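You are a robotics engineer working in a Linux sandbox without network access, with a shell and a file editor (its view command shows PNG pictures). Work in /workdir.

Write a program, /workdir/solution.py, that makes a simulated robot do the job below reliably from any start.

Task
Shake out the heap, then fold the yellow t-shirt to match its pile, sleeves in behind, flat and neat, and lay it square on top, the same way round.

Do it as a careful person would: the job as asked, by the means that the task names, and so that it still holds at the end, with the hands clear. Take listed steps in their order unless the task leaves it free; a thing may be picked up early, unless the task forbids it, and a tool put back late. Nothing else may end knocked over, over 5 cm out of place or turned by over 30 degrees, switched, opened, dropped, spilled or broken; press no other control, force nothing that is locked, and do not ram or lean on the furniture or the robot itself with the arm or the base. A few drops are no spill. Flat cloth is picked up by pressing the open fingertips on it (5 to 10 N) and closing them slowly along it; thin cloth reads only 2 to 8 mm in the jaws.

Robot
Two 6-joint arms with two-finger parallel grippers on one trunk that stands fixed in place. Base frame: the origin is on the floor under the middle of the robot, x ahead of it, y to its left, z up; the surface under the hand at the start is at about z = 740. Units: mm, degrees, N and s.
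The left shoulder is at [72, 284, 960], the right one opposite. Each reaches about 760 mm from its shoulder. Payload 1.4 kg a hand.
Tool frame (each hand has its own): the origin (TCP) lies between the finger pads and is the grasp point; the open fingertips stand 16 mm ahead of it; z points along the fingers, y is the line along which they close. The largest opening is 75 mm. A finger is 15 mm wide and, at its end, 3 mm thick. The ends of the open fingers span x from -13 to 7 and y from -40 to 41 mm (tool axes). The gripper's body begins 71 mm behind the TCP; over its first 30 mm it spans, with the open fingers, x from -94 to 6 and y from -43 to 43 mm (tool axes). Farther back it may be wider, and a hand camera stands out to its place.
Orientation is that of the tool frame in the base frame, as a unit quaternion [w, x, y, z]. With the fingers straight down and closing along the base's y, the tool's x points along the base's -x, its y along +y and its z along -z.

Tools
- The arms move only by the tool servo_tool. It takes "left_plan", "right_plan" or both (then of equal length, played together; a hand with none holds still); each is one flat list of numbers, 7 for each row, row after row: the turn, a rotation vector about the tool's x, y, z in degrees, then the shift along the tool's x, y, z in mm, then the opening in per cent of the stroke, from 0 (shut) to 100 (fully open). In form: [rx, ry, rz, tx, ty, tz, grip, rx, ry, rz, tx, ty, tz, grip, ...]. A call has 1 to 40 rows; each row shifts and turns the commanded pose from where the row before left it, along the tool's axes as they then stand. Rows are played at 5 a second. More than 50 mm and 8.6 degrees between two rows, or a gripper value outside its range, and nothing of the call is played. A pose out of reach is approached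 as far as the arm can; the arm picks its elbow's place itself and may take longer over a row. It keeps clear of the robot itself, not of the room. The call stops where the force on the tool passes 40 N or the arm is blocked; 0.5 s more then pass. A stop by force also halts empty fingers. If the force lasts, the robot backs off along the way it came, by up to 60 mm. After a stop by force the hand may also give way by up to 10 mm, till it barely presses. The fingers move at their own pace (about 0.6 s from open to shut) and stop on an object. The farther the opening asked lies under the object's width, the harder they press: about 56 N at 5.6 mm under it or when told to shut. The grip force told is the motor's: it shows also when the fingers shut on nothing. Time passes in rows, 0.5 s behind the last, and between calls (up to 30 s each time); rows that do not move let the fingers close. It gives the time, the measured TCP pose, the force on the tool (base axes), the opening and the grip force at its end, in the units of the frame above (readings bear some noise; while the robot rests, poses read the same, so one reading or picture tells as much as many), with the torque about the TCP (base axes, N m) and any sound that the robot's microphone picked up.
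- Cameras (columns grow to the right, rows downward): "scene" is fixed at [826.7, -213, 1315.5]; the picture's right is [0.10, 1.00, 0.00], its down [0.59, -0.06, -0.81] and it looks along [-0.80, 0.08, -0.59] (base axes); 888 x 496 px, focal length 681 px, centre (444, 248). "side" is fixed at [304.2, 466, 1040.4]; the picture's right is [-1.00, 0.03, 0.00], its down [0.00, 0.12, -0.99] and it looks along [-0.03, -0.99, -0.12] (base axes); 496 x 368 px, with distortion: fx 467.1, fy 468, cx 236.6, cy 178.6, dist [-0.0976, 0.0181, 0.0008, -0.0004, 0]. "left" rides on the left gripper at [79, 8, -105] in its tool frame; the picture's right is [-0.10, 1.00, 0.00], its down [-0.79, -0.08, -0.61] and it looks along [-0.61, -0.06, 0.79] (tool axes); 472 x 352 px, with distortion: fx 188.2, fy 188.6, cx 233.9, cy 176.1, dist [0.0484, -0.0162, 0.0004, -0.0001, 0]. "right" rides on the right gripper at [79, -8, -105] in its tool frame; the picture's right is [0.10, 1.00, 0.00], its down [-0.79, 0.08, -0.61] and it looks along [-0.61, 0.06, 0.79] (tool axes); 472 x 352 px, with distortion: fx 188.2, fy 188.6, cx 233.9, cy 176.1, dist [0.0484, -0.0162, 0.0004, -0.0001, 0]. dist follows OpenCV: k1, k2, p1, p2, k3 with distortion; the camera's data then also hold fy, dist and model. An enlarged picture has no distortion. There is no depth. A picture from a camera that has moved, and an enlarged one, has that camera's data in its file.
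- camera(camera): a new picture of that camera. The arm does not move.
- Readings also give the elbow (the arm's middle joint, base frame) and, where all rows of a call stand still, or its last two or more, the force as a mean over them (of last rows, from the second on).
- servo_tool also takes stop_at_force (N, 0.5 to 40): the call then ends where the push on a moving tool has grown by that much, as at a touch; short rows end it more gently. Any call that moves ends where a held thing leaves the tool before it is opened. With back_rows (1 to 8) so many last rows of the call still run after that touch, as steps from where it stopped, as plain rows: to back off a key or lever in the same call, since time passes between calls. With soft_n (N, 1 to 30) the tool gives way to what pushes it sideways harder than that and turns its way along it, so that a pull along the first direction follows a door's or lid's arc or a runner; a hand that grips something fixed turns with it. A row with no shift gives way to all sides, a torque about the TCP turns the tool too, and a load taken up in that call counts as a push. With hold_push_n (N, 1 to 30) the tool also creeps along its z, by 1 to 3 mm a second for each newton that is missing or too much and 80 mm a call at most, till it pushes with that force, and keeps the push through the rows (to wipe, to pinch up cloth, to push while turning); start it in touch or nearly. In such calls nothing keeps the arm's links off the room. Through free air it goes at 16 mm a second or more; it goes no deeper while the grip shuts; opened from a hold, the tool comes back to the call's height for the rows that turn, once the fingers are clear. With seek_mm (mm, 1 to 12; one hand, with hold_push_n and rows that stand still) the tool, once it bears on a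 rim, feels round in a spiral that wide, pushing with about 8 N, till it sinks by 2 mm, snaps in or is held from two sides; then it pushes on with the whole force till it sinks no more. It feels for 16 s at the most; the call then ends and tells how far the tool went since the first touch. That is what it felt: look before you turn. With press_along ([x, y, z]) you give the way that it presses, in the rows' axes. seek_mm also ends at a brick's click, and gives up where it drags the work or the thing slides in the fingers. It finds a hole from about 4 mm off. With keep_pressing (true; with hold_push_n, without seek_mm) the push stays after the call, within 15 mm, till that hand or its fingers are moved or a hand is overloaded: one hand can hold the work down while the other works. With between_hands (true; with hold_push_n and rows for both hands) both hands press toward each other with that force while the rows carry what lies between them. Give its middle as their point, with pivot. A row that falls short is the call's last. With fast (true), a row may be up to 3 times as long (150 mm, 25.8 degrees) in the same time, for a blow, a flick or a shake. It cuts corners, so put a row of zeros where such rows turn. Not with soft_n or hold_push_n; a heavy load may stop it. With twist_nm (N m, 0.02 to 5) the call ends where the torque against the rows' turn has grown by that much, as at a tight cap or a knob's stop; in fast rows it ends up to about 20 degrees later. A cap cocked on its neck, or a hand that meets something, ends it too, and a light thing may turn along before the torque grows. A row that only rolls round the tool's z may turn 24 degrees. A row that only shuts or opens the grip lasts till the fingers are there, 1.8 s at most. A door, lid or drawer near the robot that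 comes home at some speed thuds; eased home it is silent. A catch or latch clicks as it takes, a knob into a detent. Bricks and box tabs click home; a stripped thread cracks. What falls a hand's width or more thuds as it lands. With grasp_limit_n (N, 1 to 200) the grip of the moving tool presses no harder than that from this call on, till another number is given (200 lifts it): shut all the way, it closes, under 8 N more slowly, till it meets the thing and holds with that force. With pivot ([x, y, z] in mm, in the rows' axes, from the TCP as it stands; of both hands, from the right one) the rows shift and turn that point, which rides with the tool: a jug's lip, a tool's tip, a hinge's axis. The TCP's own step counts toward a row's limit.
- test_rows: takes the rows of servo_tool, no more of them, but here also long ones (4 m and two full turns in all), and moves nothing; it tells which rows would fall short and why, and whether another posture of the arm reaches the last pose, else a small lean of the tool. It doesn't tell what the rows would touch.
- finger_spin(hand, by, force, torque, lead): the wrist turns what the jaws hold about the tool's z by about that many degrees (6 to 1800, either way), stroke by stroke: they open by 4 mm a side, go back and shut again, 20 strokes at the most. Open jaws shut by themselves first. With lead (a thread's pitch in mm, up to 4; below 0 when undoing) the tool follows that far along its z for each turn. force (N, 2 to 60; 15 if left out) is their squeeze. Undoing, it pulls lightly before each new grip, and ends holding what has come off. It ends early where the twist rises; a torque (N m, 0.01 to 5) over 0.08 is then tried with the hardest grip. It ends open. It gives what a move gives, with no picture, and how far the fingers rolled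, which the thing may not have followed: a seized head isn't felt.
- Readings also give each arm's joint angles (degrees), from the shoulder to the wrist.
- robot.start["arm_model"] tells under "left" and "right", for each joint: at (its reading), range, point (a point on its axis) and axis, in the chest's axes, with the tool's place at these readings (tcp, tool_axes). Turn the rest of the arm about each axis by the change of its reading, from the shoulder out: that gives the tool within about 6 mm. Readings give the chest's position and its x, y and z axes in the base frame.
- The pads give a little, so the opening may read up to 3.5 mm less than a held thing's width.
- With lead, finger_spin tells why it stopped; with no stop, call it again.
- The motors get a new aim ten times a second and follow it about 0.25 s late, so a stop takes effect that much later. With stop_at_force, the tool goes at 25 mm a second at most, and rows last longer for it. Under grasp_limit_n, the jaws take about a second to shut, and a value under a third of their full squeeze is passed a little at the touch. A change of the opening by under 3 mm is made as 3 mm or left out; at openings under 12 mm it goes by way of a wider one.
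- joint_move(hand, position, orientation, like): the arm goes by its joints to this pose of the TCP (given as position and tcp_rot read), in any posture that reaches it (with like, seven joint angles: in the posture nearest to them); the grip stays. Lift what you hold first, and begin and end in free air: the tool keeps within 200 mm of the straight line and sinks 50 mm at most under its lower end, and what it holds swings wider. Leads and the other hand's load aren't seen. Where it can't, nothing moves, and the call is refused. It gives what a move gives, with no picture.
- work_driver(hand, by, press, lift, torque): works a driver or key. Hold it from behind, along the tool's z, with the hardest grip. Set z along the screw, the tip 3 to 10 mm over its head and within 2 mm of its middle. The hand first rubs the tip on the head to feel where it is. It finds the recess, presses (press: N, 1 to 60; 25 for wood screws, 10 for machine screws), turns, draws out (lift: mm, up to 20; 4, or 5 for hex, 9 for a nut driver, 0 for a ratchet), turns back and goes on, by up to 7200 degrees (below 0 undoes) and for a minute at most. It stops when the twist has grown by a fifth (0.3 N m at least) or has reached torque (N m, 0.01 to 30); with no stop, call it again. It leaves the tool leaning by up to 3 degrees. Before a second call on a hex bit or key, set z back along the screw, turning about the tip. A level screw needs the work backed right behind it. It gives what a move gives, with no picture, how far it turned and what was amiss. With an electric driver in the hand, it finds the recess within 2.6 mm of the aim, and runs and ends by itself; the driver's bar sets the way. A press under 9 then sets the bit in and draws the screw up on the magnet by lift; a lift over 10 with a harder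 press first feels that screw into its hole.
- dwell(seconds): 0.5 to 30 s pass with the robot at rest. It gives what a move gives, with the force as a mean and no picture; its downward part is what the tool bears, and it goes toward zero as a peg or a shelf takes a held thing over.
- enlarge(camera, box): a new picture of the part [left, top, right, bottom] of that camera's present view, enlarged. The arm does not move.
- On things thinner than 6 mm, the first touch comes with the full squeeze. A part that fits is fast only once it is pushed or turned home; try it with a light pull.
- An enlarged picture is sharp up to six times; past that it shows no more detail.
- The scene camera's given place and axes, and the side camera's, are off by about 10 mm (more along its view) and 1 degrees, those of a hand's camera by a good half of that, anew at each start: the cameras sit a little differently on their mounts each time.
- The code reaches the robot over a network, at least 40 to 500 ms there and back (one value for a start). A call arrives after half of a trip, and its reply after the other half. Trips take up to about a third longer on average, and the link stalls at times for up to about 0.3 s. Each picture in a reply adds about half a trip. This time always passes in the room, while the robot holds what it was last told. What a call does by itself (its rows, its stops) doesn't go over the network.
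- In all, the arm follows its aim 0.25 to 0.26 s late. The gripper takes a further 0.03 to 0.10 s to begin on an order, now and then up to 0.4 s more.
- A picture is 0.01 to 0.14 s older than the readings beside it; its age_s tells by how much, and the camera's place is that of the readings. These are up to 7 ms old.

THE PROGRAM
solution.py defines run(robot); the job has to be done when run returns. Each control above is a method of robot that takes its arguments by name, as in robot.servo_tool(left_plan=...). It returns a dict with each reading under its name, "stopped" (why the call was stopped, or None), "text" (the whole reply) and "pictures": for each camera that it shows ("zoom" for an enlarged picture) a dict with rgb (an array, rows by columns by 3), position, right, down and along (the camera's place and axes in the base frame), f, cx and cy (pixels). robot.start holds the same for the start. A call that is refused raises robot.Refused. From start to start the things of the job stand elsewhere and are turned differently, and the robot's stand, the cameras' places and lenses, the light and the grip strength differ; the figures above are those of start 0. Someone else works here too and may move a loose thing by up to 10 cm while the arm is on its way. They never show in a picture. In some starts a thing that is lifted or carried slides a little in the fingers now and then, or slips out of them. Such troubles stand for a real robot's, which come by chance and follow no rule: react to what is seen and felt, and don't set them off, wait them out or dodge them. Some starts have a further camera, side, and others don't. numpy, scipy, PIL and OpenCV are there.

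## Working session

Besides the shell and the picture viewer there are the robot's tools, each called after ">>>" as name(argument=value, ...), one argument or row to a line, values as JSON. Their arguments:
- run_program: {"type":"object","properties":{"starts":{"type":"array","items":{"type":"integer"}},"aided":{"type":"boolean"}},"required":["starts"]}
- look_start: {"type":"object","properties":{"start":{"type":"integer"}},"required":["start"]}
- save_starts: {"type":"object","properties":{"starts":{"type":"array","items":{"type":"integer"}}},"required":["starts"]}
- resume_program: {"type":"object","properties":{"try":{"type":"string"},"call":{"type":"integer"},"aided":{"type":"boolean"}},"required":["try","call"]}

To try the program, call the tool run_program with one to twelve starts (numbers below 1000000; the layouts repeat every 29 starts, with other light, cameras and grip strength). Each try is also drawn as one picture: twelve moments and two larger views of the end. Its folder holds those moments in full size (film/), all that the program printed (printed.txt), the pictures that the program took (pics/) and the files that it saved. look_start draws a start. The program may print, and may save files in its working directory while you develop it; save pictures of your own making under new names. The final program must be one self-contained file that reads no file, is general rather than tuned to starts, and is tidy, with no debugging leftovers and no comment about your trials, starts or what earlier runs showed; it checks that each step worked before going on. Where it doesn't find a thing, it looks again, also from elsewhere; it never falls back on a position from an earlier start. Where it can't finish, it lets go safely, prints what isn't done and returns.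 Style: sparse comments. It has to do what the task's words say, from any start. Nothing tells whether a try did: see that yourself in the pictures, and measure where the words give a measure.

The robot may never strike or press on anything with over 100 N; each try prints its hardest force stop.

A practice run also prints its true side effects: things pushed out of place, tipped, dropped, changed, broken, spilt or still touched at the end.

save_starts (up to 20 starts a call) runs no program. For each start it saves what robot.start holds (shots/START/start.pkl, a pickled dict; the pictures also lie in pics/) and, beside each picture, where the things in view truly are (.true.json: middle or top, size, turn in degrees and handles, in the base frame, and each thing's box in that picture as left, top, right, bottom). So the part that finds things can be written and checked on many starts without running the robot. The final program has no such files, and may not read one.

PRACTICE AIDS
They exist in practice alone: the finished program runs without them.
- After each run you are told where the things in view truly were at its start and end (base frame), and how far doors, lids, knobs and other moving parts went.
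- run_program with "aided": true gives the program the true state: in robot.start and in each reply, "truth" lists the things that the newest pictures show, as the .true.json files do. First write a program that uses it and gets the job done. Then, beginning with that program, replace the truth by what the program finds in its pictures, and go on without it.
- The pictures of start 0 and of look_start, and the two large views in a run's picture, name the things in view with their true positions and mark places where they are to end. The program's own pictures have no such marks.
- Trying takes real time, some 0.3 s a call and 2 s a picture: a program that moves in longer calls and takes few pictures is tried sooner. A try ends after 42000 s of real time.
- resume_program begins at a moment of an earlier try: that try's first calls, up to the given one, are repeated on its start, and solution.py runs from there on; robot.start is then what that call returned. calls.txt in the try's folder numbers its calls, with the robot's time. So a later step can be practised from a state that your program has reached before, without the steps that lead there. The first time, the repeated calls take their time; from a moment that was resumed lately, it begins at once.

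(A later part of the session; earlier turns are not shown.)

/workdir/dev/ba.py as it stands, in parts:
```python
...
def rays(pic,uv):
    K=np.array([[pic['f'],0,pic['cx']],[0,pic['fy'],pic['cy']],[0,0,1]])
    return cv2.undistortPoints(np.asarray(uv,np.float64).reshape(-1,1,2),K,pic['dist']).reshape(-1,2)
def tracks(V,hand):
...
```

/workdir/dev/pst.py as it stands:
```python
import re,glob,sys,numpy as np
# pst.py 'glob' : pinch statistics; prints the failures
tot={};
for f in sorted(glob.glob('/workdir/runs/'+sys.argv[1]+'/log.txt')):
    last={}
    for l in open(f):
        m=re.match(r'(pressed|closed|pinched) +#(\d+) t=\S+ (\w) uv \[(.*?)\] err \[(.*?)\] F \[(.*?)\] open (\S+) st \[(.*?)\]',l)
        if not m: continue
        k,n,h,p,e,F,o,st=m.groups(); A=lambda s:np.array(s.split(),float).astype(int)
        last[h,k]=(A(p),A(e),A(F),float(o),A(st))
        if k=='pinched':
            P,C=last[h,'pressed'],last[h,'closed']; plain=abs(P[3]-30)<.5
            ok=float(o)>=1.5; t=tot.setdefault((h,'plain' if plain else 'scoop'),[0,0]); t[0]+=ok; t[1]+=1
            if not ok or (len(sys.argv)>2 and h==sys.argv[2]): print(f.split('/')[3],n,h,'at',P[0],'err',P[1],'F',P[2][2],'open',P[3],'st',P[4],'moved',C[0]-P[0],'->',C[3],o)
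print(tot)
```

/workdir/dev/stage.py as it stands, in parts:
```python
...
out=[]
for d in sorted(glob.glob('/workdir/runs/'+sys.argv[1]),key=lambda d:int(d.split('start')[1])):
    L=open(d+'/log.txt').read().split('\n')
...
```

View /workdir/v/a.jpg

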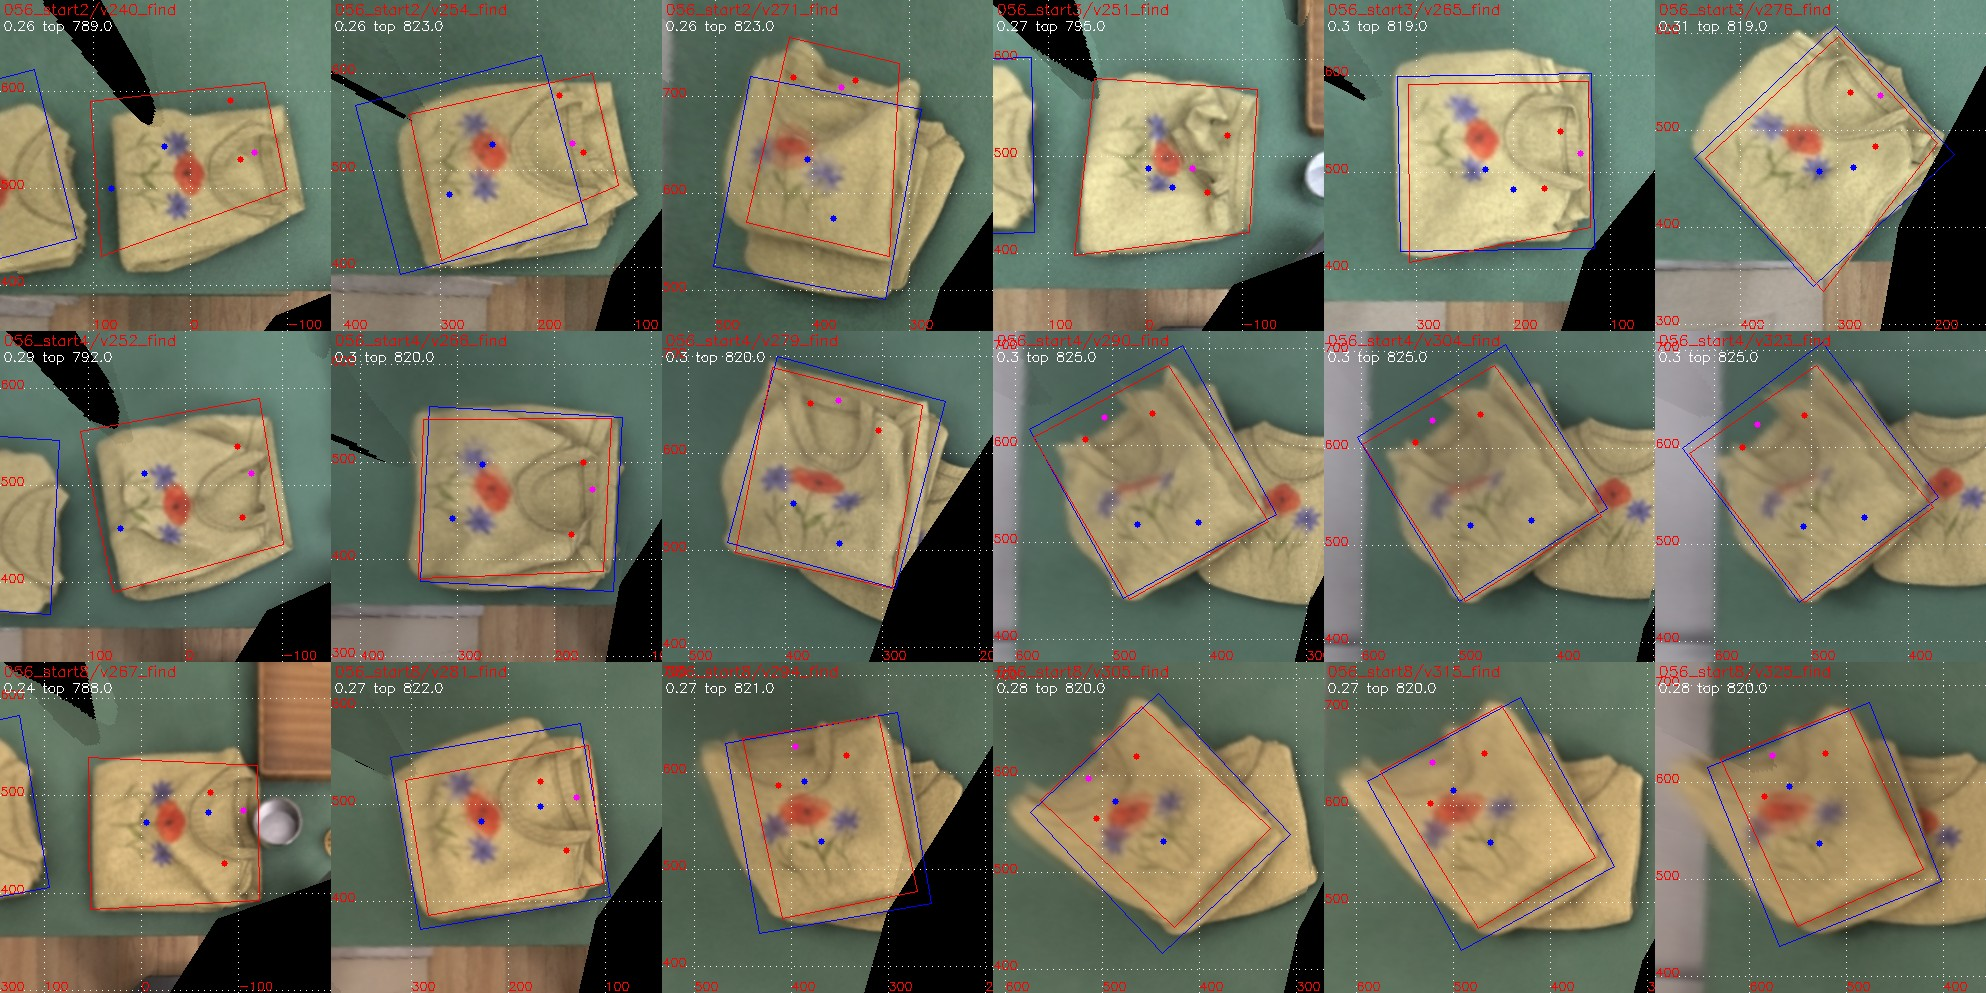

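```bash
cd /workdir/runs; for s in 4 8 3; do awk '/ half /{f=1} f' 056_start$s/log.txt | grep "push\|== find" | sed 's/open 0.0//;s/real.*open [0-9.]*//' | cut -c1-120 | awk '/ push /{n++} n>=1 && n<=4' | head -36; echo; done
```

```text
    push [ 0 54 75] [290. 539.] 94.58
pushing  #206 t=302.3 r uv [243. 319. 755.] err [-2.  1.  2.] F [-0.  1. -0.]  st [ 32. -18. -90.]
pushing  #207 t=303.7 r uv [270. 348. 754.] err [ 1. -0.  3.] F [-0.  0.  1.]  st [ 32. -18. -90.]
pushing  #208 t=305.5 r uv [320. 382. 750.] err [-0. -4.  1.] F [-2.  0. -1.]  st [ 38. -23. -90.]
pushed   #209 t=307.3 r uv [354. 436. 754.] err [-1. -2.  2.] F [-1. -1. -0.]  st [ 43. -20. -90.]
== find #214 t=313  (289, 538, 89) (294, 533, 92)
    push [  1  54 150] [379. 635.] 168.28
pushing  #216 t=318.1 r uv [158. 481. 753.] err [1. 2. 0.] F [ 0. -0.  0.]  st [ 32.  14. -90.]
pushing  #217 t=319.5 r uv [194. 478. 754.] err [-1.  1.  1.] F [0. 0. 1.]  st [ 32.  14. -90.]
pushing  #218 t=321.3 r uv [252. 461. 753.] err [-2.  0.  1.] F [-0.  0.  0.]  st [ 34.   3. -90.]
pushing  #219 t=323.1 r uv [311. 467. 751.] err [-3.  1. -1.] F [-2. -1.  2.]  st [ 40.  -7. -90.]
pushing  #220 t=324.9 r uv [368. 491. 754.] err [-1. -1.  1.] F [-2. -1.  1.]  st [ 46.  -9. -90.]
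pushed   #221 t=326.7 r uv [415. 532. 757.] err [ 2. -2.  4.] F [-0. -2.  1.]  st [ 52.  -6. -90.]
== find #226 t=333  (383, 634, 163) (391, 636, 163)
== find #235 t=349  (222, 526, 189) (256, 536, 176)
== find #239 t=354  (222, 526, 189) (256, 536, 176)
== find #248 t=368  (234, 462, 183) (264, 468, 171)
== find #252 t=373  (234, 462, 183) (264, 468, 171)
== find #266 t=395  (234, 462, 183) (264, 468, 171)
    push [  1 -45 165] [346. 582.] 110.74
pushing  #268 t=400.1 r uv [208. 335. 754.] err [ 2. -0.  1.] F [-0.  0.  1.]  st [ 32. -25. -90.]
pushing  #269 t=401.5 r uv [204. 372. 752.] err [ 1. -2. -0.] F [-1.  0.  1.]  st [ 32. -25. -90.]
pushing  #270 t=403.1 r uv [187. 418. 747.] err [-1. -1. -6.] F [ 0. -1. -0.]  st [ 32. -21. -90.]
pushing  #271 t=404.7 r uv [179. 464. 750.] err [ -6.  -2. -10.] F [-1. -1. -1.]  st [ 32. -14. -90.]
pushing  #272 t=406.3 r uv [189. 510. 756.] err [-5. -3. -6.] F [ 1. -0. -0.]  st [ 32.  -6. -90.]
pushing  #273 t=407.9 r uv [212. 555. 760.] err [-2. -1.  1.] F [-1. -0.  1.]  st [ 36.   1. -90.]
pushed   #274 t=409.5 r uv [248. 594. 761.] err [3. 2. 9.] F [ 1. -1.  0.]  st [ 41.   8. -90.]
== find #279 t=416  (312, 527, 119) (347, 581, 105)
    push [  1 -36 105] [457. 567.] 73.7
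pushing  #281 t=420.6 r uv [221. 567. 759.] err [-1.  4.  6.] F [-3. -1.  1.]  st [41.  7. 90.]
pushing  #282 t=421.9 r uv [260. 582. 759.] err [ 2.  9. 13.] F [-2. -1.  2.]  st [41.  7. 90.]
pushing  #283 t=423.5 r uv [298. 606. 760.] err [ 3.  7. 13.] F [-2. -3.  2.]  st [45.  8. 90.]
pushing  #284 t=425.1 r uv [340. 622. 760.] err [ 2.  6. 13.] F [-0. -1.  1.]  st [50.  7. 90.]
pushed   #285 t=426.7 r uv [384. 631. 760.] err [ 2.  7. 13.] F [-2. -1.  2.]  st [54.  4. 90.]
== find #290 t=433  (350, 542, 101) (458, 573, 61)
== find #294 t=437  (350, 542, 101) (458, 573, 61)

    push [  1  54 180] [366. 587.] 175.8
pushing  #243 t=352.2 r uv [125. 437. 755.] err [1. 3. 2.] F [ 0. -1.  0.]  st [ 32.  15. -90.]
pushing  #244 t=353.5 r uv [161. 426. 753.] err [1. 1. 2.] F [-1. -0.  1.]  st [ 32.  15. -90.]
pushing  #245 t=355.4 r uv [213. 403. 752.] err [-2.  1.  1.] F [-1.  1.  0.]  st [ 32.   5. -90.]
pushing  #246 t=357.2 r uv [271. 399. 753.] err [-1.  1.  1.] F [-2.  0.  0.]  st [ 34.  -5. -90.]
pushing  #247 t=359.0 r uv [325. 413. 753.] err [-3.  0.  1.] F [-0.  0.  0.]  st [ 40. -13. -90.]
pushing  #248 t=360.8 r uv [375. 442. 754.] err [-1. -3.  2.] F [-0. -0. -0.]  st [ 45. -13. -90.]
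pushed   #249 t=362.8 r uv [413. 489. 756.] err [ 0. -1.  5.] F [-0.  0.  0.]  st [ 51.  -9. -90.]
== find #254 t=369  (360, 582, 172) (368, 583, 171)
== find #263 t=385  (209, 477, 170) (219, 479, 170)
== find #267 t=390  (209, 477, 170) (219, 479, 170)
== find #281 t=413  (209, 477, 170) (219, 479, 170)
    push [  1 -54 180] [357. 555.] 76.46
pushing  #283 t=418.3 r uv [140. 372. 754.] err [3. 1. 1.] F [ 0. -1.  0.]  st [ 29. -21.  90.]
pushing  #284 t=419.7 r uv [138. 405. 751.] err [-3. -2. -1.] F [-1. -1. -1.]  st [ 32. -21.  90.]
pushing  #285 t=421.8 r uv [136. 464. 755.] err [-0. -1.  1.] F [-1.  0.  0.]  st [ 32. -12.  90.]
pushing  #286 t=423.6 r uv [153. 521. 756.] err [ 4. -1.  5.] F [-1. -0.  1.]  st [32. -1. 90.]
pushing  #287 t=425.6 r uv [186. 572. 757.] err [5. 1. 9.] F [-1. -2.  3.]  st [34.  8. 90.]
pushing  #288 t=427.4 r uv [230. 609. 758.] err [ 4.  1. 11.] F [-3. -2.  2.]  st [40. 15. 90.]
pushed   #289 t=429.2 r uv [282. 632. 759.] err [ 2.  5. 12.] F [-1. -1.  2.]  st [46. 13. 90.]
== find #294 t=436  (361, 548, 80) (330, 537, 98)
    push [  1 -54  90] [469. 565.] 75.11
pushing  #296 t=440.3 r uv [241. 541. 753.] err [-4. -2.  0.] F [-1. -1.  1.]  st [42.  1. 90.]
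pushing  #297 t=441.7 r uv [280. 567. 758.] err [-1.  1.  6.] F [-1. -1.  2.]  st [42.  1. 90.]
pushing  #298 t=443.3 r uv [318. 603. 759.] err [ 4.  1. 12.] F [-0. -2.  2.]  st [47.  5. 90.]
pushing  #299 t=445.0 r uv [355. 633. 759.] err [ 0.  5. 12.] F [-2. -0.  2.]  st [52.  5. 90.]
pushed   #300 t=446.6 r uv [401. 648. 760.] err [-0.  6. 13.] F [-2. -2.  2.]  st [57.  2. 90.]
== find #305 t=453  (441, 551, 47) (396, 559, 75)
    push [ 0 54 45] [459. 593.] 53.86
pushing  #307 t=457.7 r uv [332. 438. 754.] err [-3. -3.  1.] F [-0. -0.  1.]  st [ 45.  -3. -90.]
pushing  #308 t=459.1 r uv [372. 461. 756.] err [ 1. -1.  4.] F [ 1.  0. -1.]  st [ 45.  -3. -90.]
pushing  #309 t=460.6 r uv [410. 470. 757.] err [2. 2. 8.] F [-3. -1.  1.]  st [ 49.  -5. -90.]
pushed   #310 t=462.0 r uv [447. 480. 757.] err [ 3. -0. 10.] F [-1. -1.  1.]  st [ 53.  -4. -90.]
== find #315 t=468  (412, 578, 89) (461, 581, 61)

    push [  1  54 165] [364. 601.] 177.11
pushing  #218 t=288.9 r uv [150. 432. 755.] err [2. 6. 2.] F [-1. -0.  0.]  st [ 32.  11. -90.]
pushing  #219 t=290.1 r uv [182. 424. 752.] err [-1.  3.  1.] F [-0. -1. -0.]  st [ 32.  11. -90.]
pushing  #220 t=291.6 r uv [234. 412. 753.] err [-1.  4.  1.] F [-1.  0.  1.]  st [ 32.   1. -90.]
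pushing  #221 t=293.0 r uv [286. 414. 753.] err [-1.  4.  2.] F [-0.  0.  1.]  st [ 35.  -7. -90.]
pushing  #222 t=294.5 r uv [336. 433. 752.] err [-2.  4.  1.] F [-3. -1.  2.]  st [ 41. -13. -90.]
pushing  #223 t=295.9 r uv [380. 459. 754.] err [-0. -2.  1.] F [-2. -0.  1.]  st [ 46. -12. -90.]
pushed   #224 t=297.4 r uv [412. 503. 755.] err [ 0. -1.  3.] F [-2. -1.  1.]  st [ 51.  -9. -90.]
== find #229 t=303  (368, 589, 170) (375, 590, 170)
    push [ 1 36 30] [375. 629.] 180.53
pushing  #231 t=307.4 r uv [389. 468. 755.] err [-0. -0.  2.] F [-2. -1.  1.]  st [ 50. -10. -90.]
pushing  #232 t=308.6 r uv [398. 506. 753.] err [2. 0. 2.] F [-3. -1.  1.]  st [ 50. -10. -90.]
pushed   #233 t=309.9 r uv [412. 538. 753.] err [-0. -3.  2.] F [-2. -0.  1.]  st [ 53.  -7. -90.]
== find #238 t=316  (368, 618, 179) (375, 617, 179)
== find #247 t=330  (216, 510, 179) (225, 509, 178)
== find #251 t=334  (216, 510, 179) (225, 509, 178)
== find #265 t=353  (218, 511, 179) (227, 510, 178)
    push [  2 -36 105] [319. 480.] 141.74
pushing  #267 t=357.7 r uv [ 83. 566. 751.] err [-3.  0. -1.] F [-0. -1.  1.]  st [32. 19. 90.]
pushing  #268 t=359.0 r uv [124. 567. 755.] err [-3.  3.  0.] F [-1. -1.  0.]  st [32. 19. 90.]
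pushing  #269 t=360.4 r uv [168. 582. 755.] err [-3.  5.  2.] F [-1. -1.  1.]  st [34. 22. 90.]
pushing  #270 t=361.9 r uv [216. 589. 757.] err [-1.  9.  6.] F [-2. -1.  2.]  st [38. 24. 90.]
pushed   #271 t=363.3 r uv [264. 582. 758.] err [ 1. 10. 11.] F [-2. -0.  2.]  st [41. 23. 90.]
== find #276 t=369  (313, 473, 137) (305, 472, 146)
    push [  1 -27 195] [507. 543.] 85.18
pushing  #278 t=373.4 r uv [221. 418. 756.] err [ 2. -0.  3.] F [-0.  0.  1.]  st [33. -9. 90.]
pushing  #279 t=374.8 r uv [246. 445. 755.] err [ 2. -0.  5.] F [-2. -1.  1.]  st [33. -9. 90.]
pushing  #280 t=376.2 r uv [266. 483. 748.] err [-2. -0. -0.] F [-1. -1. -0.]  st [37. -4. 90.]
pushing  #281 t=377.7 r uv [299. 516. 755.] err [-1. -1.  2.] F [ 0. -1.  1.]  st [41.  1. 90.]
pushing  #282 t=379.2 r uv [338. 546. 758.] err [3. 2. 7.] F [ 0. -1.  1.]  st [46.  4. 90.]
pushing  #283 t=380.6 r uv [379. 570. 758.] err [ 3.  5. 11.] F [-2. -1.  1.]  st [51.  4. 90.]
pushed   #284 t=382.1 r uv [420. 586. 758.] err [ 1.  8. 11.] F [-3. -1.  2.]  st [55.  2. 90.]
== find #289 t=388  (494, 523, 74) (452, 535, 101)
== find #293 t=391  (494, 523, 74) (452, 535, 101)
```

```bash
cd /workdir/runs; for s in 3 5 21; do awk '/halved/{f=1} f' 055_start$s/log.txt | grep " push \|== find\|laid.* r " | sed 's/open 0.0//;s/real.*open [0-9.]*//' | cut -c1-75 | awk '/ push /{n++} n>=1' | paste - - | head -20; echo; done
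```

```text
    push [ 0 54 45] [248. 526.] 113.48	== find #215 t=276  (238, 519, 109) (244, 511, 112)
    push [  1  54 150] [297. 654.] 187.33	== find #223 t=292  (310, 646, 174) (317, 652, 177)
    push [ 2 54 15] [331. 662.] 184.01	== find #231 t=304  (313, 647, 175) (320, 653, 177)
    push [ 2 45 15] [336. 663.] 183.71	== find #239 t=317  (320, 651, 175) (326, 655, 177)
    push [ 2 45 15] [342. 666.] 183.71	== find #247 t=330  (327, 654, 176) (333, 658, 178)
== find #256 t=344  (206, 528, 174) (212, 535, 176)	== find #260 t=349  (206, 528, 174) (212, 535, 176)
laid     #267 t=360.6 r uv [272. 606. 800.] err [-3.  3.  7.] F [1. 1. 2.] 	== find #274 t=368  (286, 526, 172) (272, 534, 173)
    push [  2 -18 135] [371. 496.] 150.72	== find #282 t=382  (385, 477, 151) (375, 485, 153)
    push [ 2  9 45] [395. 495.] 157.35	== find #290 t=395  (405, 467, 152) (395, 477, 154)
    push [  1 -45 150] [506. 560.] 88.21	== find #298 t=410  (504, 500, 94) (494, 511, 100)

    push [ 0 36 60] [217. 610.] 115.72	== find #225 t=311  (216, 628, 115) (222, 619, 118)
    push [  1  54 135] [262. 735.] 185.7	== find #233 t=327  (274, 744, 178) (281, 747, 180)
    push [ 2 54 30] [307. 744.] 195.66	== find #241 t=341  (288, 750, 183) (295, 753, 185)
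    push [ 2 36 30] [321. 749.] 195.12	== find #249 t=354  (312, 750, 193) (320, 755, 195)
== find #258 t=369  (190, 670, 197) (199, 676, 198)	== find #262 t=373  (190, 670, 197) (199, 676, 198)
laid     #269 t=385.9 r uv [213. 752. 799.] err [-5. -6.  2.] F [-1. -3.  1	== find #276 t=394  (253, 692, 197) (218, 680, 198)
    push [  2 -54  60] [265. 663.] 165.39	== find #284 t=408  (312, 667, 169) (274, 678, 170)
    push [  2  -9 150] [409. 620.] 153.56	== find #292 t=423  (426, 585, 142) (399, 602, 143)
    push [  1 -54  75] [462. 650.] 107.9	== find #300 t=438  (476, 614, 104) (465, 648, 105)

    push [ 0 45 30] [253. 551.] 105.09	== find #258 t=344  (255, 555, 103) (260, 548, 106)
    push [  1  54 150] [319. 672.] 181.85	== find #266 t=359  (330, 668, 175) (337, 672, 177)
    push [ 1 45 15] [329. 682.] 183.61	== find #274 t=371  (331, 680, 181) (337, 683, 183)
== find #283 t=384  (212, 570, 181) (220, 573, 182)	== find #287 t=388  (212, 570, 181) (220, 573, 182)
laid     #294 t=399.2 r uv [261. 647. 798.] err [-5.  0.  4.] F [-2. -2.  0	== find #301 t=406  (268, 569, 176) (226, 573, 182)
    push [  1 -54 165] [344. 670.] 93.9	== find #313 t=423  (290, 601, 158) (237, 606, 161)
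== find #317 t=426  (290, 601, 158) (237, 606, 161)	    push [  1 -54  75] [343. 651.] 91.69
== find #325 t=439  (356, 601, 111) (320, 638, 114)	    push [  1 -45  15] [366. 637.] 112.77
== find #333 t=452  (392, 614, 104) (360, 655, 108)	
```

```bash
cd /workdir/dev; cat > shear.py <<'EOF'
# shear.py GLOB [kind]: how the two pile shirts moved in each draw / push / onto
import sys,glob,re,numpy as np
for d in sorted(glob.glob('/workdir/runs/'+sys.argv[1])):
    prev=None; what=[]
    for l in open(d+'/log.txt'):
        if l.startswith(('on pile','drawn','pushed')) or ' push ' in l or 'held at [' in l: what.append(l)
        m=re.findall(r'\((-?\d+), (-?\d+), (\d+)\)',l) if l.startswith('== find') else []
        if len(m)==2:
            a=np.array(m,float)
            if prev is not None and what:
                kind='draw' if what[0].startswith('on pile') else 'onto' if 'held' in what[0] else 'push'
                sh=lambda a:'%2.0f/%2.0f'%(np.linalg.norm(a[0,:2]-a[1,:2]),abs(a[0,2]-a[1,2]))
                num=lambda s,k:np.array(re.findall(r'\[([^\]]*)\]',s)[k].split(),float)
                x=''
                if kind=='draw' and len(what)>1: x='finger %s z %s errz %s Fz %s'%((num(what[1],0)-num(what[0],0))[:2],[num(w,0)[2] for w in what],[num(w,1)[2] for w in what],[num(w,2)[2] for w in what])
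                if kind=='push': x='%s miss %s %.0f'%(num(what[0],0),(a.mean(0)[:2]-num(what[0],1)).round(),a.mean(0)[2]-float(what[0].split()[-1]))+(' z %.0f err %.0f'%(num(what[1],0)[2],num(what[1],1)[2]) if len(what)>1 else '')
                if len(sys.argv)<3 or sys.argv[2]==kind: print(d.split('/')[-1],kind,sh(prev),'->',sh(a),'moved',(a.mean(0)-prev.mean(0)).round(),x.replace('np.float64',''))
            prev=a; what=[]
EOF
python3 shear.py '05[56]_*' draw; python3 shear.py '05[56]_*' onto
```

```text
055_start21 draw  8/ 3 ->  6/ 3 moved [-172. -146.   -1.] finger [-174. -151.] z [(776.0), (771.0)] errz [(54.0), (50.0)] Fz [(4.0), (4.0)]
055_start21 draw  7/ 2 ->  9/ 1 moved [-118. -110.   -0.] finger [-118. -111.] z [(775.0), (779.0)] errz [(49.0), (54.0)] Fz [(8.0), (7.0)]
055_start3 draw  7/ 2 ->  7/ 2 moved [-249.  -68.    3.] finger [-255.  -75.] z [(774.0), (768.0)] errz [(51.0), (45.0)] Fz [(4.0), (5.0)]
055_start3 draw  7/ 2 ->  9/ 2 moved [-121. -124.   -2.] finger [-123. -130.] z [(773.0), (775.0)] errz [(48.0), (50.0)] Fz [(7.0), (6.0)]
055_start5 draw  7/ 2 ->  8/ 2 moved [-215.  -38.    6.] finger [-219.  -38.] z [(777.0), (772.0)] errz [(56.0), (52.0)] Fz [(2.0), (4.0)]
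055_start5 draw  9/ 2 -> 11/ 1 moved [-122.  -80.    4.] finger [-123.  -79.] z [(777.0), (779.0)] errz [(52.0), (54.0)] Fz [(3.0), (6.0)]
055_start6 draw 11/ 3 -> 10/ 3 moved [-162. -145.   -4.] finger [-174. -158.] z [(780.0), (774.0)] errz [(60.0), (55.0)] Fz [(3.0), (4.0)]
055_start6 draw 13/ 2 -> 14/ 1 moved [-122. -112.    0.] finger [-124. -114.] z [(775.0), (779.0)] errz [(47.0), (52.0)] Fz [(5.0), (7.0)]
056_start1 draw  8/ 2 -> 11/ 3 moved [-186. -126.   12.] finger [-193. -152.] z [(790.0), (777.0)] errz [(68.0), (55.0)] Fz [(1.0), (3.0)]
056_start2 draw  6/ 3 ->  6/ 3 moved [-151. -105.   -2.] finger [-155. -110.] z [(775.0), (773.0)] errz [(54.0), (52.0)] Fz [(6.0), (4.0)]
056_start2 draw  7/ 3 ->  8/ 4 moved [-152. -124.   -2.] finger [-153. -131.] z [(775.0), (779.0)] errz [(52.0), (57.0)] Fz [(6.0), (7.0)]
056_start3 draw  7/ 2 ->  8/ 3 moved [-238.  -71.    4.] finger [-244.  -77.] z [(774.0), (768.0)] errz [(52.0), (45.0)] Fz [(6.0), (5.0)]
056_start3 draw  7/ 0 ->  9/ 1 moved [-151. -108.   -0.] finger [-155. -115.] z [(774.0), (777.0)] errz [(49.0), (52.0)] Fz [(6.0), (8.0)]
056_start4 draw  9/ 3 -> 11/ 2 moved [-188. -118.   -2.] finger [-190. -123.] z [(775.0), (773.0)] errz [(54.0), (52.0)] Fz [(5.0), (5.0)]
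056_start4 draw  8/ 0 -> 35/13 moved [-148. -104.   20.] finger [-147. -175.] z [(777.0), (773.0)] errz [(53.0), (49.0)] Fz [(3.0), (6.0)]
056_start4 draw 35/13 -> 31/12 moved [ 10. -66.  -6.] finger [  5. -72.] z [(775.0), (778.0)] errz [(41.0), (44.0)] Fz [(7.0), (6.0)]
056_start5 draw  7/ 2 ->  9/ 3 moved [-167.  -37.    2.] finger [-171.  -37.] z [(777.0), (773.0)] errz [(56.0), (52.0)] Fz [(4.0), (4.0)]
056_start5 draw  9/ 0 -> 10/ 0 moved [-134.  -90.    1.] finger [-139.  -93.] z [(776.0), (775.0)] errz [(50.0), (49.0)] Fz [(5.0), (6.0)]
056_start6 draw 11/ 3 ->  9/ 2 moved [-131. -158.   -6.] finger [-135. -167.] z [(778.0), (775.0)] errz [(58.0), (56.0)] Fz [(4.0), (4.0)]
056_start6 draw  9/ 1 ->  8/ 1 moved [-144. -118.   -2.] finger [-145. -122.] z [(777.0), (778.0)] errz [(51.0), (53.0)] Fz [(4.0), (7.0)]
056_start8 draw 11/ 3 ->  8/ 2 moved [-248.  -57.    4.] finger [-252.  -62.] z [(775.0), (769.0)] errz [(53.0), (47.0)] Fz [(4.0), (6.0)]
056_start8 draw  8/ 1 -> 10/ 0 moved [-150. -104.   -2.] finger [-152. -106.] z [(774.0), (774.0)] errz [(47.0), (47.0)] Fz [(4.0), (8.0)]
055_start21 onto  9/ 1 -> 42/ 6 moved [31. -0. -2.] 
055_start3 onto  9/ 2 -> 16/ 1 moved [70. -2. -2.] 
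055_start5 onto 11/ 1 -> 37/ 1 moved [41. 13.  0.] 
056_start2 onto  8/ 4 -> 27/ 5 moved [17. -2. -0.] 
056_start3 onto  9/ 1 ->  9/ 1 moved [2. 1. 0.] 
056_start4 onto 31/12 -> 31/12 moved [0. 0. 0.] 
056_start5 onto 10/ 0 -> 10/ 0 moved [0. 0. 0.] 
056_start6 onto  8/ 1 ->  9/ 2 moved [ 2.  0. -0.] 
056_start8 onto 10/ 0 -> 10/ 0 moved [0. 0. 0.] 
```

```bash
cd /workdir/runs; grep -B3 -A6 "call 209" 056_start1/log.txt | cut -c1-200; sed -n '209,211p' 056_start1/calls.txt | cut -c1-400; grep -B6 -A3 " half " 056_start5/log.txt | cut -c1-160; grep -B2 -A2 "call 236\|call 302" 056_start6/log.txt | cut -c1-200; grep -B8 "did not catch" 056_start1/log.txt | cut -c1-150;  grep -B6 "too close" 056_start8/log.txt | cut -c1-150; cd ../dev; python3 pst.py '056_*' | tail -12
```

```text
closed   #207 t=324.3 r uv [260. 473. 741.] err [14.  5. 21.] F [1. 1. 8.] open 2.0 st [-0.  0. 63.]
pinched  #208 t=325.4 r uv [250. 469. 751.] err [-0. -1. -1.] F [-0. -0.  1.] open 2.0 st [-0.  0. 63.]
    half 377.6 [-3.] [-313.    3.]
   !! call 209 right hand out of reach, approached as far as the arm can: row 15 (row 15: the arm would meet the robot's body; short by 36.0 mm and 5.0 degrees)
    FAILED a pose was out of reach
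== shirt #220 t=343 real 1605 top 798.0 open 0.26
== find #224 t=347 real 1608 top 798.0 open 0.26 (484, 619, 96) (489, 613, 98)
    box [  4. 478.] theta 177 [169. 197.] fill 0.94
   !! call 225 right hand out of reach, approached as far as the arm can: row 5 (row 5: joint 4 at its end (1 is at the shoulder); short by 4.0 mm and 0.0 degrees)
== find #229 t=353 real 1612 top 798.0 open 0.26 (484, 619, 96) (489, 613, 98)
209 329.3 s servo_tool
210 330.9 s servo_tool
211 332.4 s servo_tool
closed   #200 t=288.1 r uv [256. 536. 744.] err [13.  7. 25.] F [-2. -2. 10.] open 0.0 st [ 7. -6. 47.]
pinched  #201 t=289.0 r uv [251. 532. 760.] err [ 1. -2.  7.] F [-1. -2.  0.] open 0.0 st [ 7. -6. 47.]
    aim right [8. 2.] 0.97 [2. 0. 6.]
pressed  #204 t=292.4 r uv [260. 539. 745.] err [ 6.  5. 23.] F [0. 1. 8.] open 26.0 st [ 5. -6. 47.]
closed   #205 t=293.9 r uv [257. 540. 744.] err [15.  5. 25.] F [1. 0. 9.] open 1.9 st [ 5. -6. 47.]
pinched  #206 t=294.9 r uv [253. 538. 764.] err [ 4. -1. 11.] F [-2. -1.  1.] open 1.9 st [ 5. -6. 47.]
    half 377.62 [-4.] [-313.   57.]
folded   #207 t=298.6 r uv [-61. 595. 762.] err [-1. -0.  2.] F [ 1. -1.  0.] open 1.9 st [12. 54. 13.]
== shirt #217 t=307 real 1336 top 799.0 open 0.34
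== find #221 t=311 real 1339 top 799.0 open 0.34 (455, 604, 89) (460, 599, 91)
== find #235 t=392 real 1779 top 806.0 open 0.3 (414, 668, 104) (421, 660, 107)
    box [ 13. 506.] theta 177 [197. 210.] fill 0.87
   !! call 236 right hand out of reach, approached as far as the arm can: row 5 (row 5: the arm can't take that pose from this posture; short by 8.0 mm and 1.0 degrees)
== find #240 t=398 real 1783 top 806.0 open 0.3 (414, 668, 104) (421, 660, 107)
    box [432. 661.] theta 104 [173. 201.] fill 0.94
--
pushing  #299 t=501.7 r uv [203. 548. 751.] err [-6. -8.  2.] F [-2. -2.  2.] open 0.0 st [ 35.  -3. -90.]
pushed   #300 t=503.5 r uv [224. 586. 752.] err [-6. -8.  2.] F [-2. -1.  0.] open 0.0 st [ 40.   3. -90.]
   !! call 302 right hand out of reach, approached as far as the arm can: row 8 (row 8: the arm can't take that pose from this posture; short by 4.0 mm and 2.0 degrees)
== find #306 t=512 real 2152 top 822.0 open 0.33 (330, 605, 109) (333, 595, 110)
    box [369. 609.] theta 114 [229. 228.] fill 0.90
    aim right [ 4. -0.] 0.96 [4. 2. 8.]
pressed  #87 t=148.3 r uv [155. 731. 748.] err [ 6. 10. 23.] F [ 2. -0.  5.] open 34.2 st [  18.  -31. -108.]
closed   #88 t=149.9 r uv [145. 724. 745.] err [10. 12. 23.] F [3. 1. 6.] open 0.0 st [  18.  -31. -108.]
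pinched  #89 t=151.0 r uv [146. 722. 764.] err [ 4. -1.  5.] F [-0. -0.  0.] open 0.0 st [  18.  -31. -108.]
    aim right [ 6. -0.] 0.94 [ 5.  3. 13.]
pressed  #92 t=154.8 r uv [146. 724. 745.] err [ 4. 10. 23.] F [-0. -2.  5.] open 26.0 st [  14.  -29. -108.]
closed   #93 t=156.5 r uv [141. 721. 743.] err [ 9. 13. 24.] F [3. 1. 6.] open 0.0 st [  14.  -29. -108.]
pinched  #94 t=157.6 r uv [137. 715. 756.] err [-2. -2. -0.] F [-2. -2.  1.] open 0.0 st [  14.  -29. -108.]
    FAILED the fingers did not catch the cloth
    aim left [ 4. -4.] 0.97 [ 2. -2.  5.]
    aim right [-0.  6.] 0.97 [ 4. -2.  8.]
pressed  #189 t=274.4 l uv [264. 420. 751.] err [-0. 21. 29.] F [ 1. -0.  4.] open 25.6 st [36.  2. -2.]
pressed  #189 t=274.4 r uv [263. 522. 746.] err [ 6.  8. 22.] F [-0.  0.  9.] open 26.2 st [ -1.  20. -96.]
closed   #190 t=276.0 l uv [260. 422. 751.] err [ 6. 25. 32.] F [ 1. -0.  5.] open 2.2 st [36.  2. -2.]
closed   #190 t=276.0 r uv [258. 519. 745.] err [12. 10. 24.] F [-1.  1. 11.] open 0.0 st [ -1.  20. -96.]
    FAILED the arms would come too close
056_start1 84 r at [158 731 750] err [ 5 10 25] F 6 open 33.7 st [  21  -32 -108] moved [-7 -5 -3] -> 1.1 1.1
056_start1 89 r at [155 731 748] err [ 6 10 23] F 5 open 34.2 st [  18  -31 -108] moved [-10  -7  -3] -> 0.0 0.0
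056_start1 94 r at [146 724 745] err [ 4 10 23] F 5 open 26.0 st [  14  -29 -108] moved [-5 -3 -2] -> 0.0 0.0
056_start1 203 r at [267 471 741] err [ 7  7 19] F 6 open 25.8 st [ 0  0 64] moved [-3  0  0] -> 0.0 0.0
056_start3 59 l at [174 402 746] err [-3 17 24] F 7 open 25.5 st [22  0  0] moved [-7  0  0] -> 0.0 0.0
056_start3 182 r at [257 512 746] err [ 7  7 21] F 10 open 26.3 st [  -3   16 -102] moved [-5  0 -1] -> 0.0 0.0
056_start5 201 r at [262 534 745] err [ 7  6 23] F 8 open 25.8 st [ 7 -6 47] moved [-6  2 -1] -> 0.0 0.0
056_start6 280 l at [100 439 751] err [-7 10 27] F 9 open 42.3 st [ 36   9 -25] moved [-18  13  -2] -> 0.0 0.0
056_start7 105 l at [ 91 444 755] err [-8 23 36] F 6 open 25.6 st [ 33   8 -13] moved [-7  2  0] -> 0.0 0.0
056_start8 207 r at [257 525 746] err [ 6  7 22] F 7 open 26.0 st [ -1  20 -97] moved [-4 -2  0] -> 0.0 0.0
{('l', 'scoop'): [46, 49], ('r', 'scoop'): [79, 86]}
```

```bash
cd /workdir/runs; grep -h "stopped:" */log.txt | cut -c1-420 | sed 's/call [0-9]*//' | sort | uniq | awk 'NR%4==1' | head; grep -rh "commanded" */printed.txt */log.txt | grep -v stopped | cut -c1-300 | head -5; awk '/call 225/{f=1} f' 056_start1/log.txt | grep "err" | cut -c1-130 | head -5;  awk '/call 220/{f=1} f' 056_start6/log.txt | grep "aim" | cut -c1-130 | head -3; python3 -c "
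import pickle,zlib
c=pickle.loads(zlib.decompress(open('056_start1/c220.pkl','rb').read())); print(c['last'].keys()); print(c['last']['text'][:900])"
```

```text
   !!  servo_tool stopped: stopped in row 1 (left hand): the held thing left the tool; the commanded pose is now the measured one
   !!  servo_tool stopped: stopped in row 15 (left hand): the held thing left the tool; the commanded pose is now the measured one
   !!  servo_tool stopped: stopped in row 3 (left hand): the force on the tool passed its limit at 44 N (the readings are from after the stop); the commanded pose is now the measured one
   !!  servo_tool stopped: stopped in row 5 (right hand): the arm was blocked (arm near the other arm); the commanded pose is now the measured one
   !!  servo_tool stopped: stopped in row 8 (right hand): the force on the tool passed its limit at 40 N (the readings are from after the stop); the commanded pose is now the measured one
on pile  #231 t=358.9 r uv [441. 591. 790.] err [10.  6. 68.] F [-0.  0.  1.] open 0.0 st [58.  0. 90.]
drawn    #233 t=364.1 r uv [248. 439. 777.] err [15.  9. 55.] F [1. 0. 3.] open 0.0 st [58.  0. 90.]
pushing  #240 t=375.6 r uv [198. 396. 796.] err [ 8.  1. 44.] F [ 1. -0.  1.] open 0.0 st [ 32.   1. -90.]
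pushing  #241 t=377.0 r uv [223. 404. 789.] err [ 6. -1. 42.] F [-1. -1.  0.] open 0.0 st [ 32.   1. -90.]
pushing  #242 t=378.7 r uv [277. 409. 789.] err [ 6.  0. 43.] F [-1. -0. -0.] open 0.0 st [ 34.  -8. -90.]
    aim left [ 8. -8.] 0.78 [-1. -2.  3.]
    aim right [ 20. -12.] 0.69 [-4.  2.  9.]
    aim left [ 20. -10.] 0.84 [ 3. -2. 11.]
dict_keys(['stopped', 'text', 'time', 'left_position', 'left_tcp_rot', 'left_ft_force', 'left_ft_torque', 'left_opening', 'left_grasp_force', 'left_joint angles', 'left_elbow', 'right_position', 'right_tcp_rot', 'right_ft_force', 'right_ft_torque', 'right_opening', 'right_grasp_force', 'right_joint angles', 'right_elbow', "right joints allow a turn about the tool's z of", 'chest position', 'chest axes', 'truth'])
time: 342.8
left_position: [316.9, 201.6, 998.4]
left_tcp_rot: [0.075, 0.153, 0.985, -0.012]
left_ft_force: [0.7, 0.1, -0.8]
left_ft_torque: [0.0, 0.01, -0.05]
left_opening: 74.8
left_grasp_force: 0.1
left_joint angles: [20.7, 2.3, 0.0, 97.1, 71.8, 90.4, 3.0]
left_elbow: [89.1, 289.0, 1224.0]
right_position: [383.9, -322.5, 1058.5]
right_tcp_rot: [0.083, 0.041, 0.996, -0.016]
right_ft_force: [-0.8, 0.6, -1.0]
right_ft_torque: [-0.01, 0.01, -0.02]
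right_opening: 74.9
right_grasp_force: 0.1
right_joint angles: [-3.3, 15.8, 0.0, 67.4, 87.2, 91.6, 1.3]
right_elbow: [151.9, -305.2, 1214.2]
right joints allow a turn about the tool's z of: [120.0, -120.0]
chest position: [0.2, -0.0, 960.0]
chest axes: [[1.0, 0.0, 0.0], [0.0, 1.0, 0.0], [0.0, 0.0, 1.0]]
```

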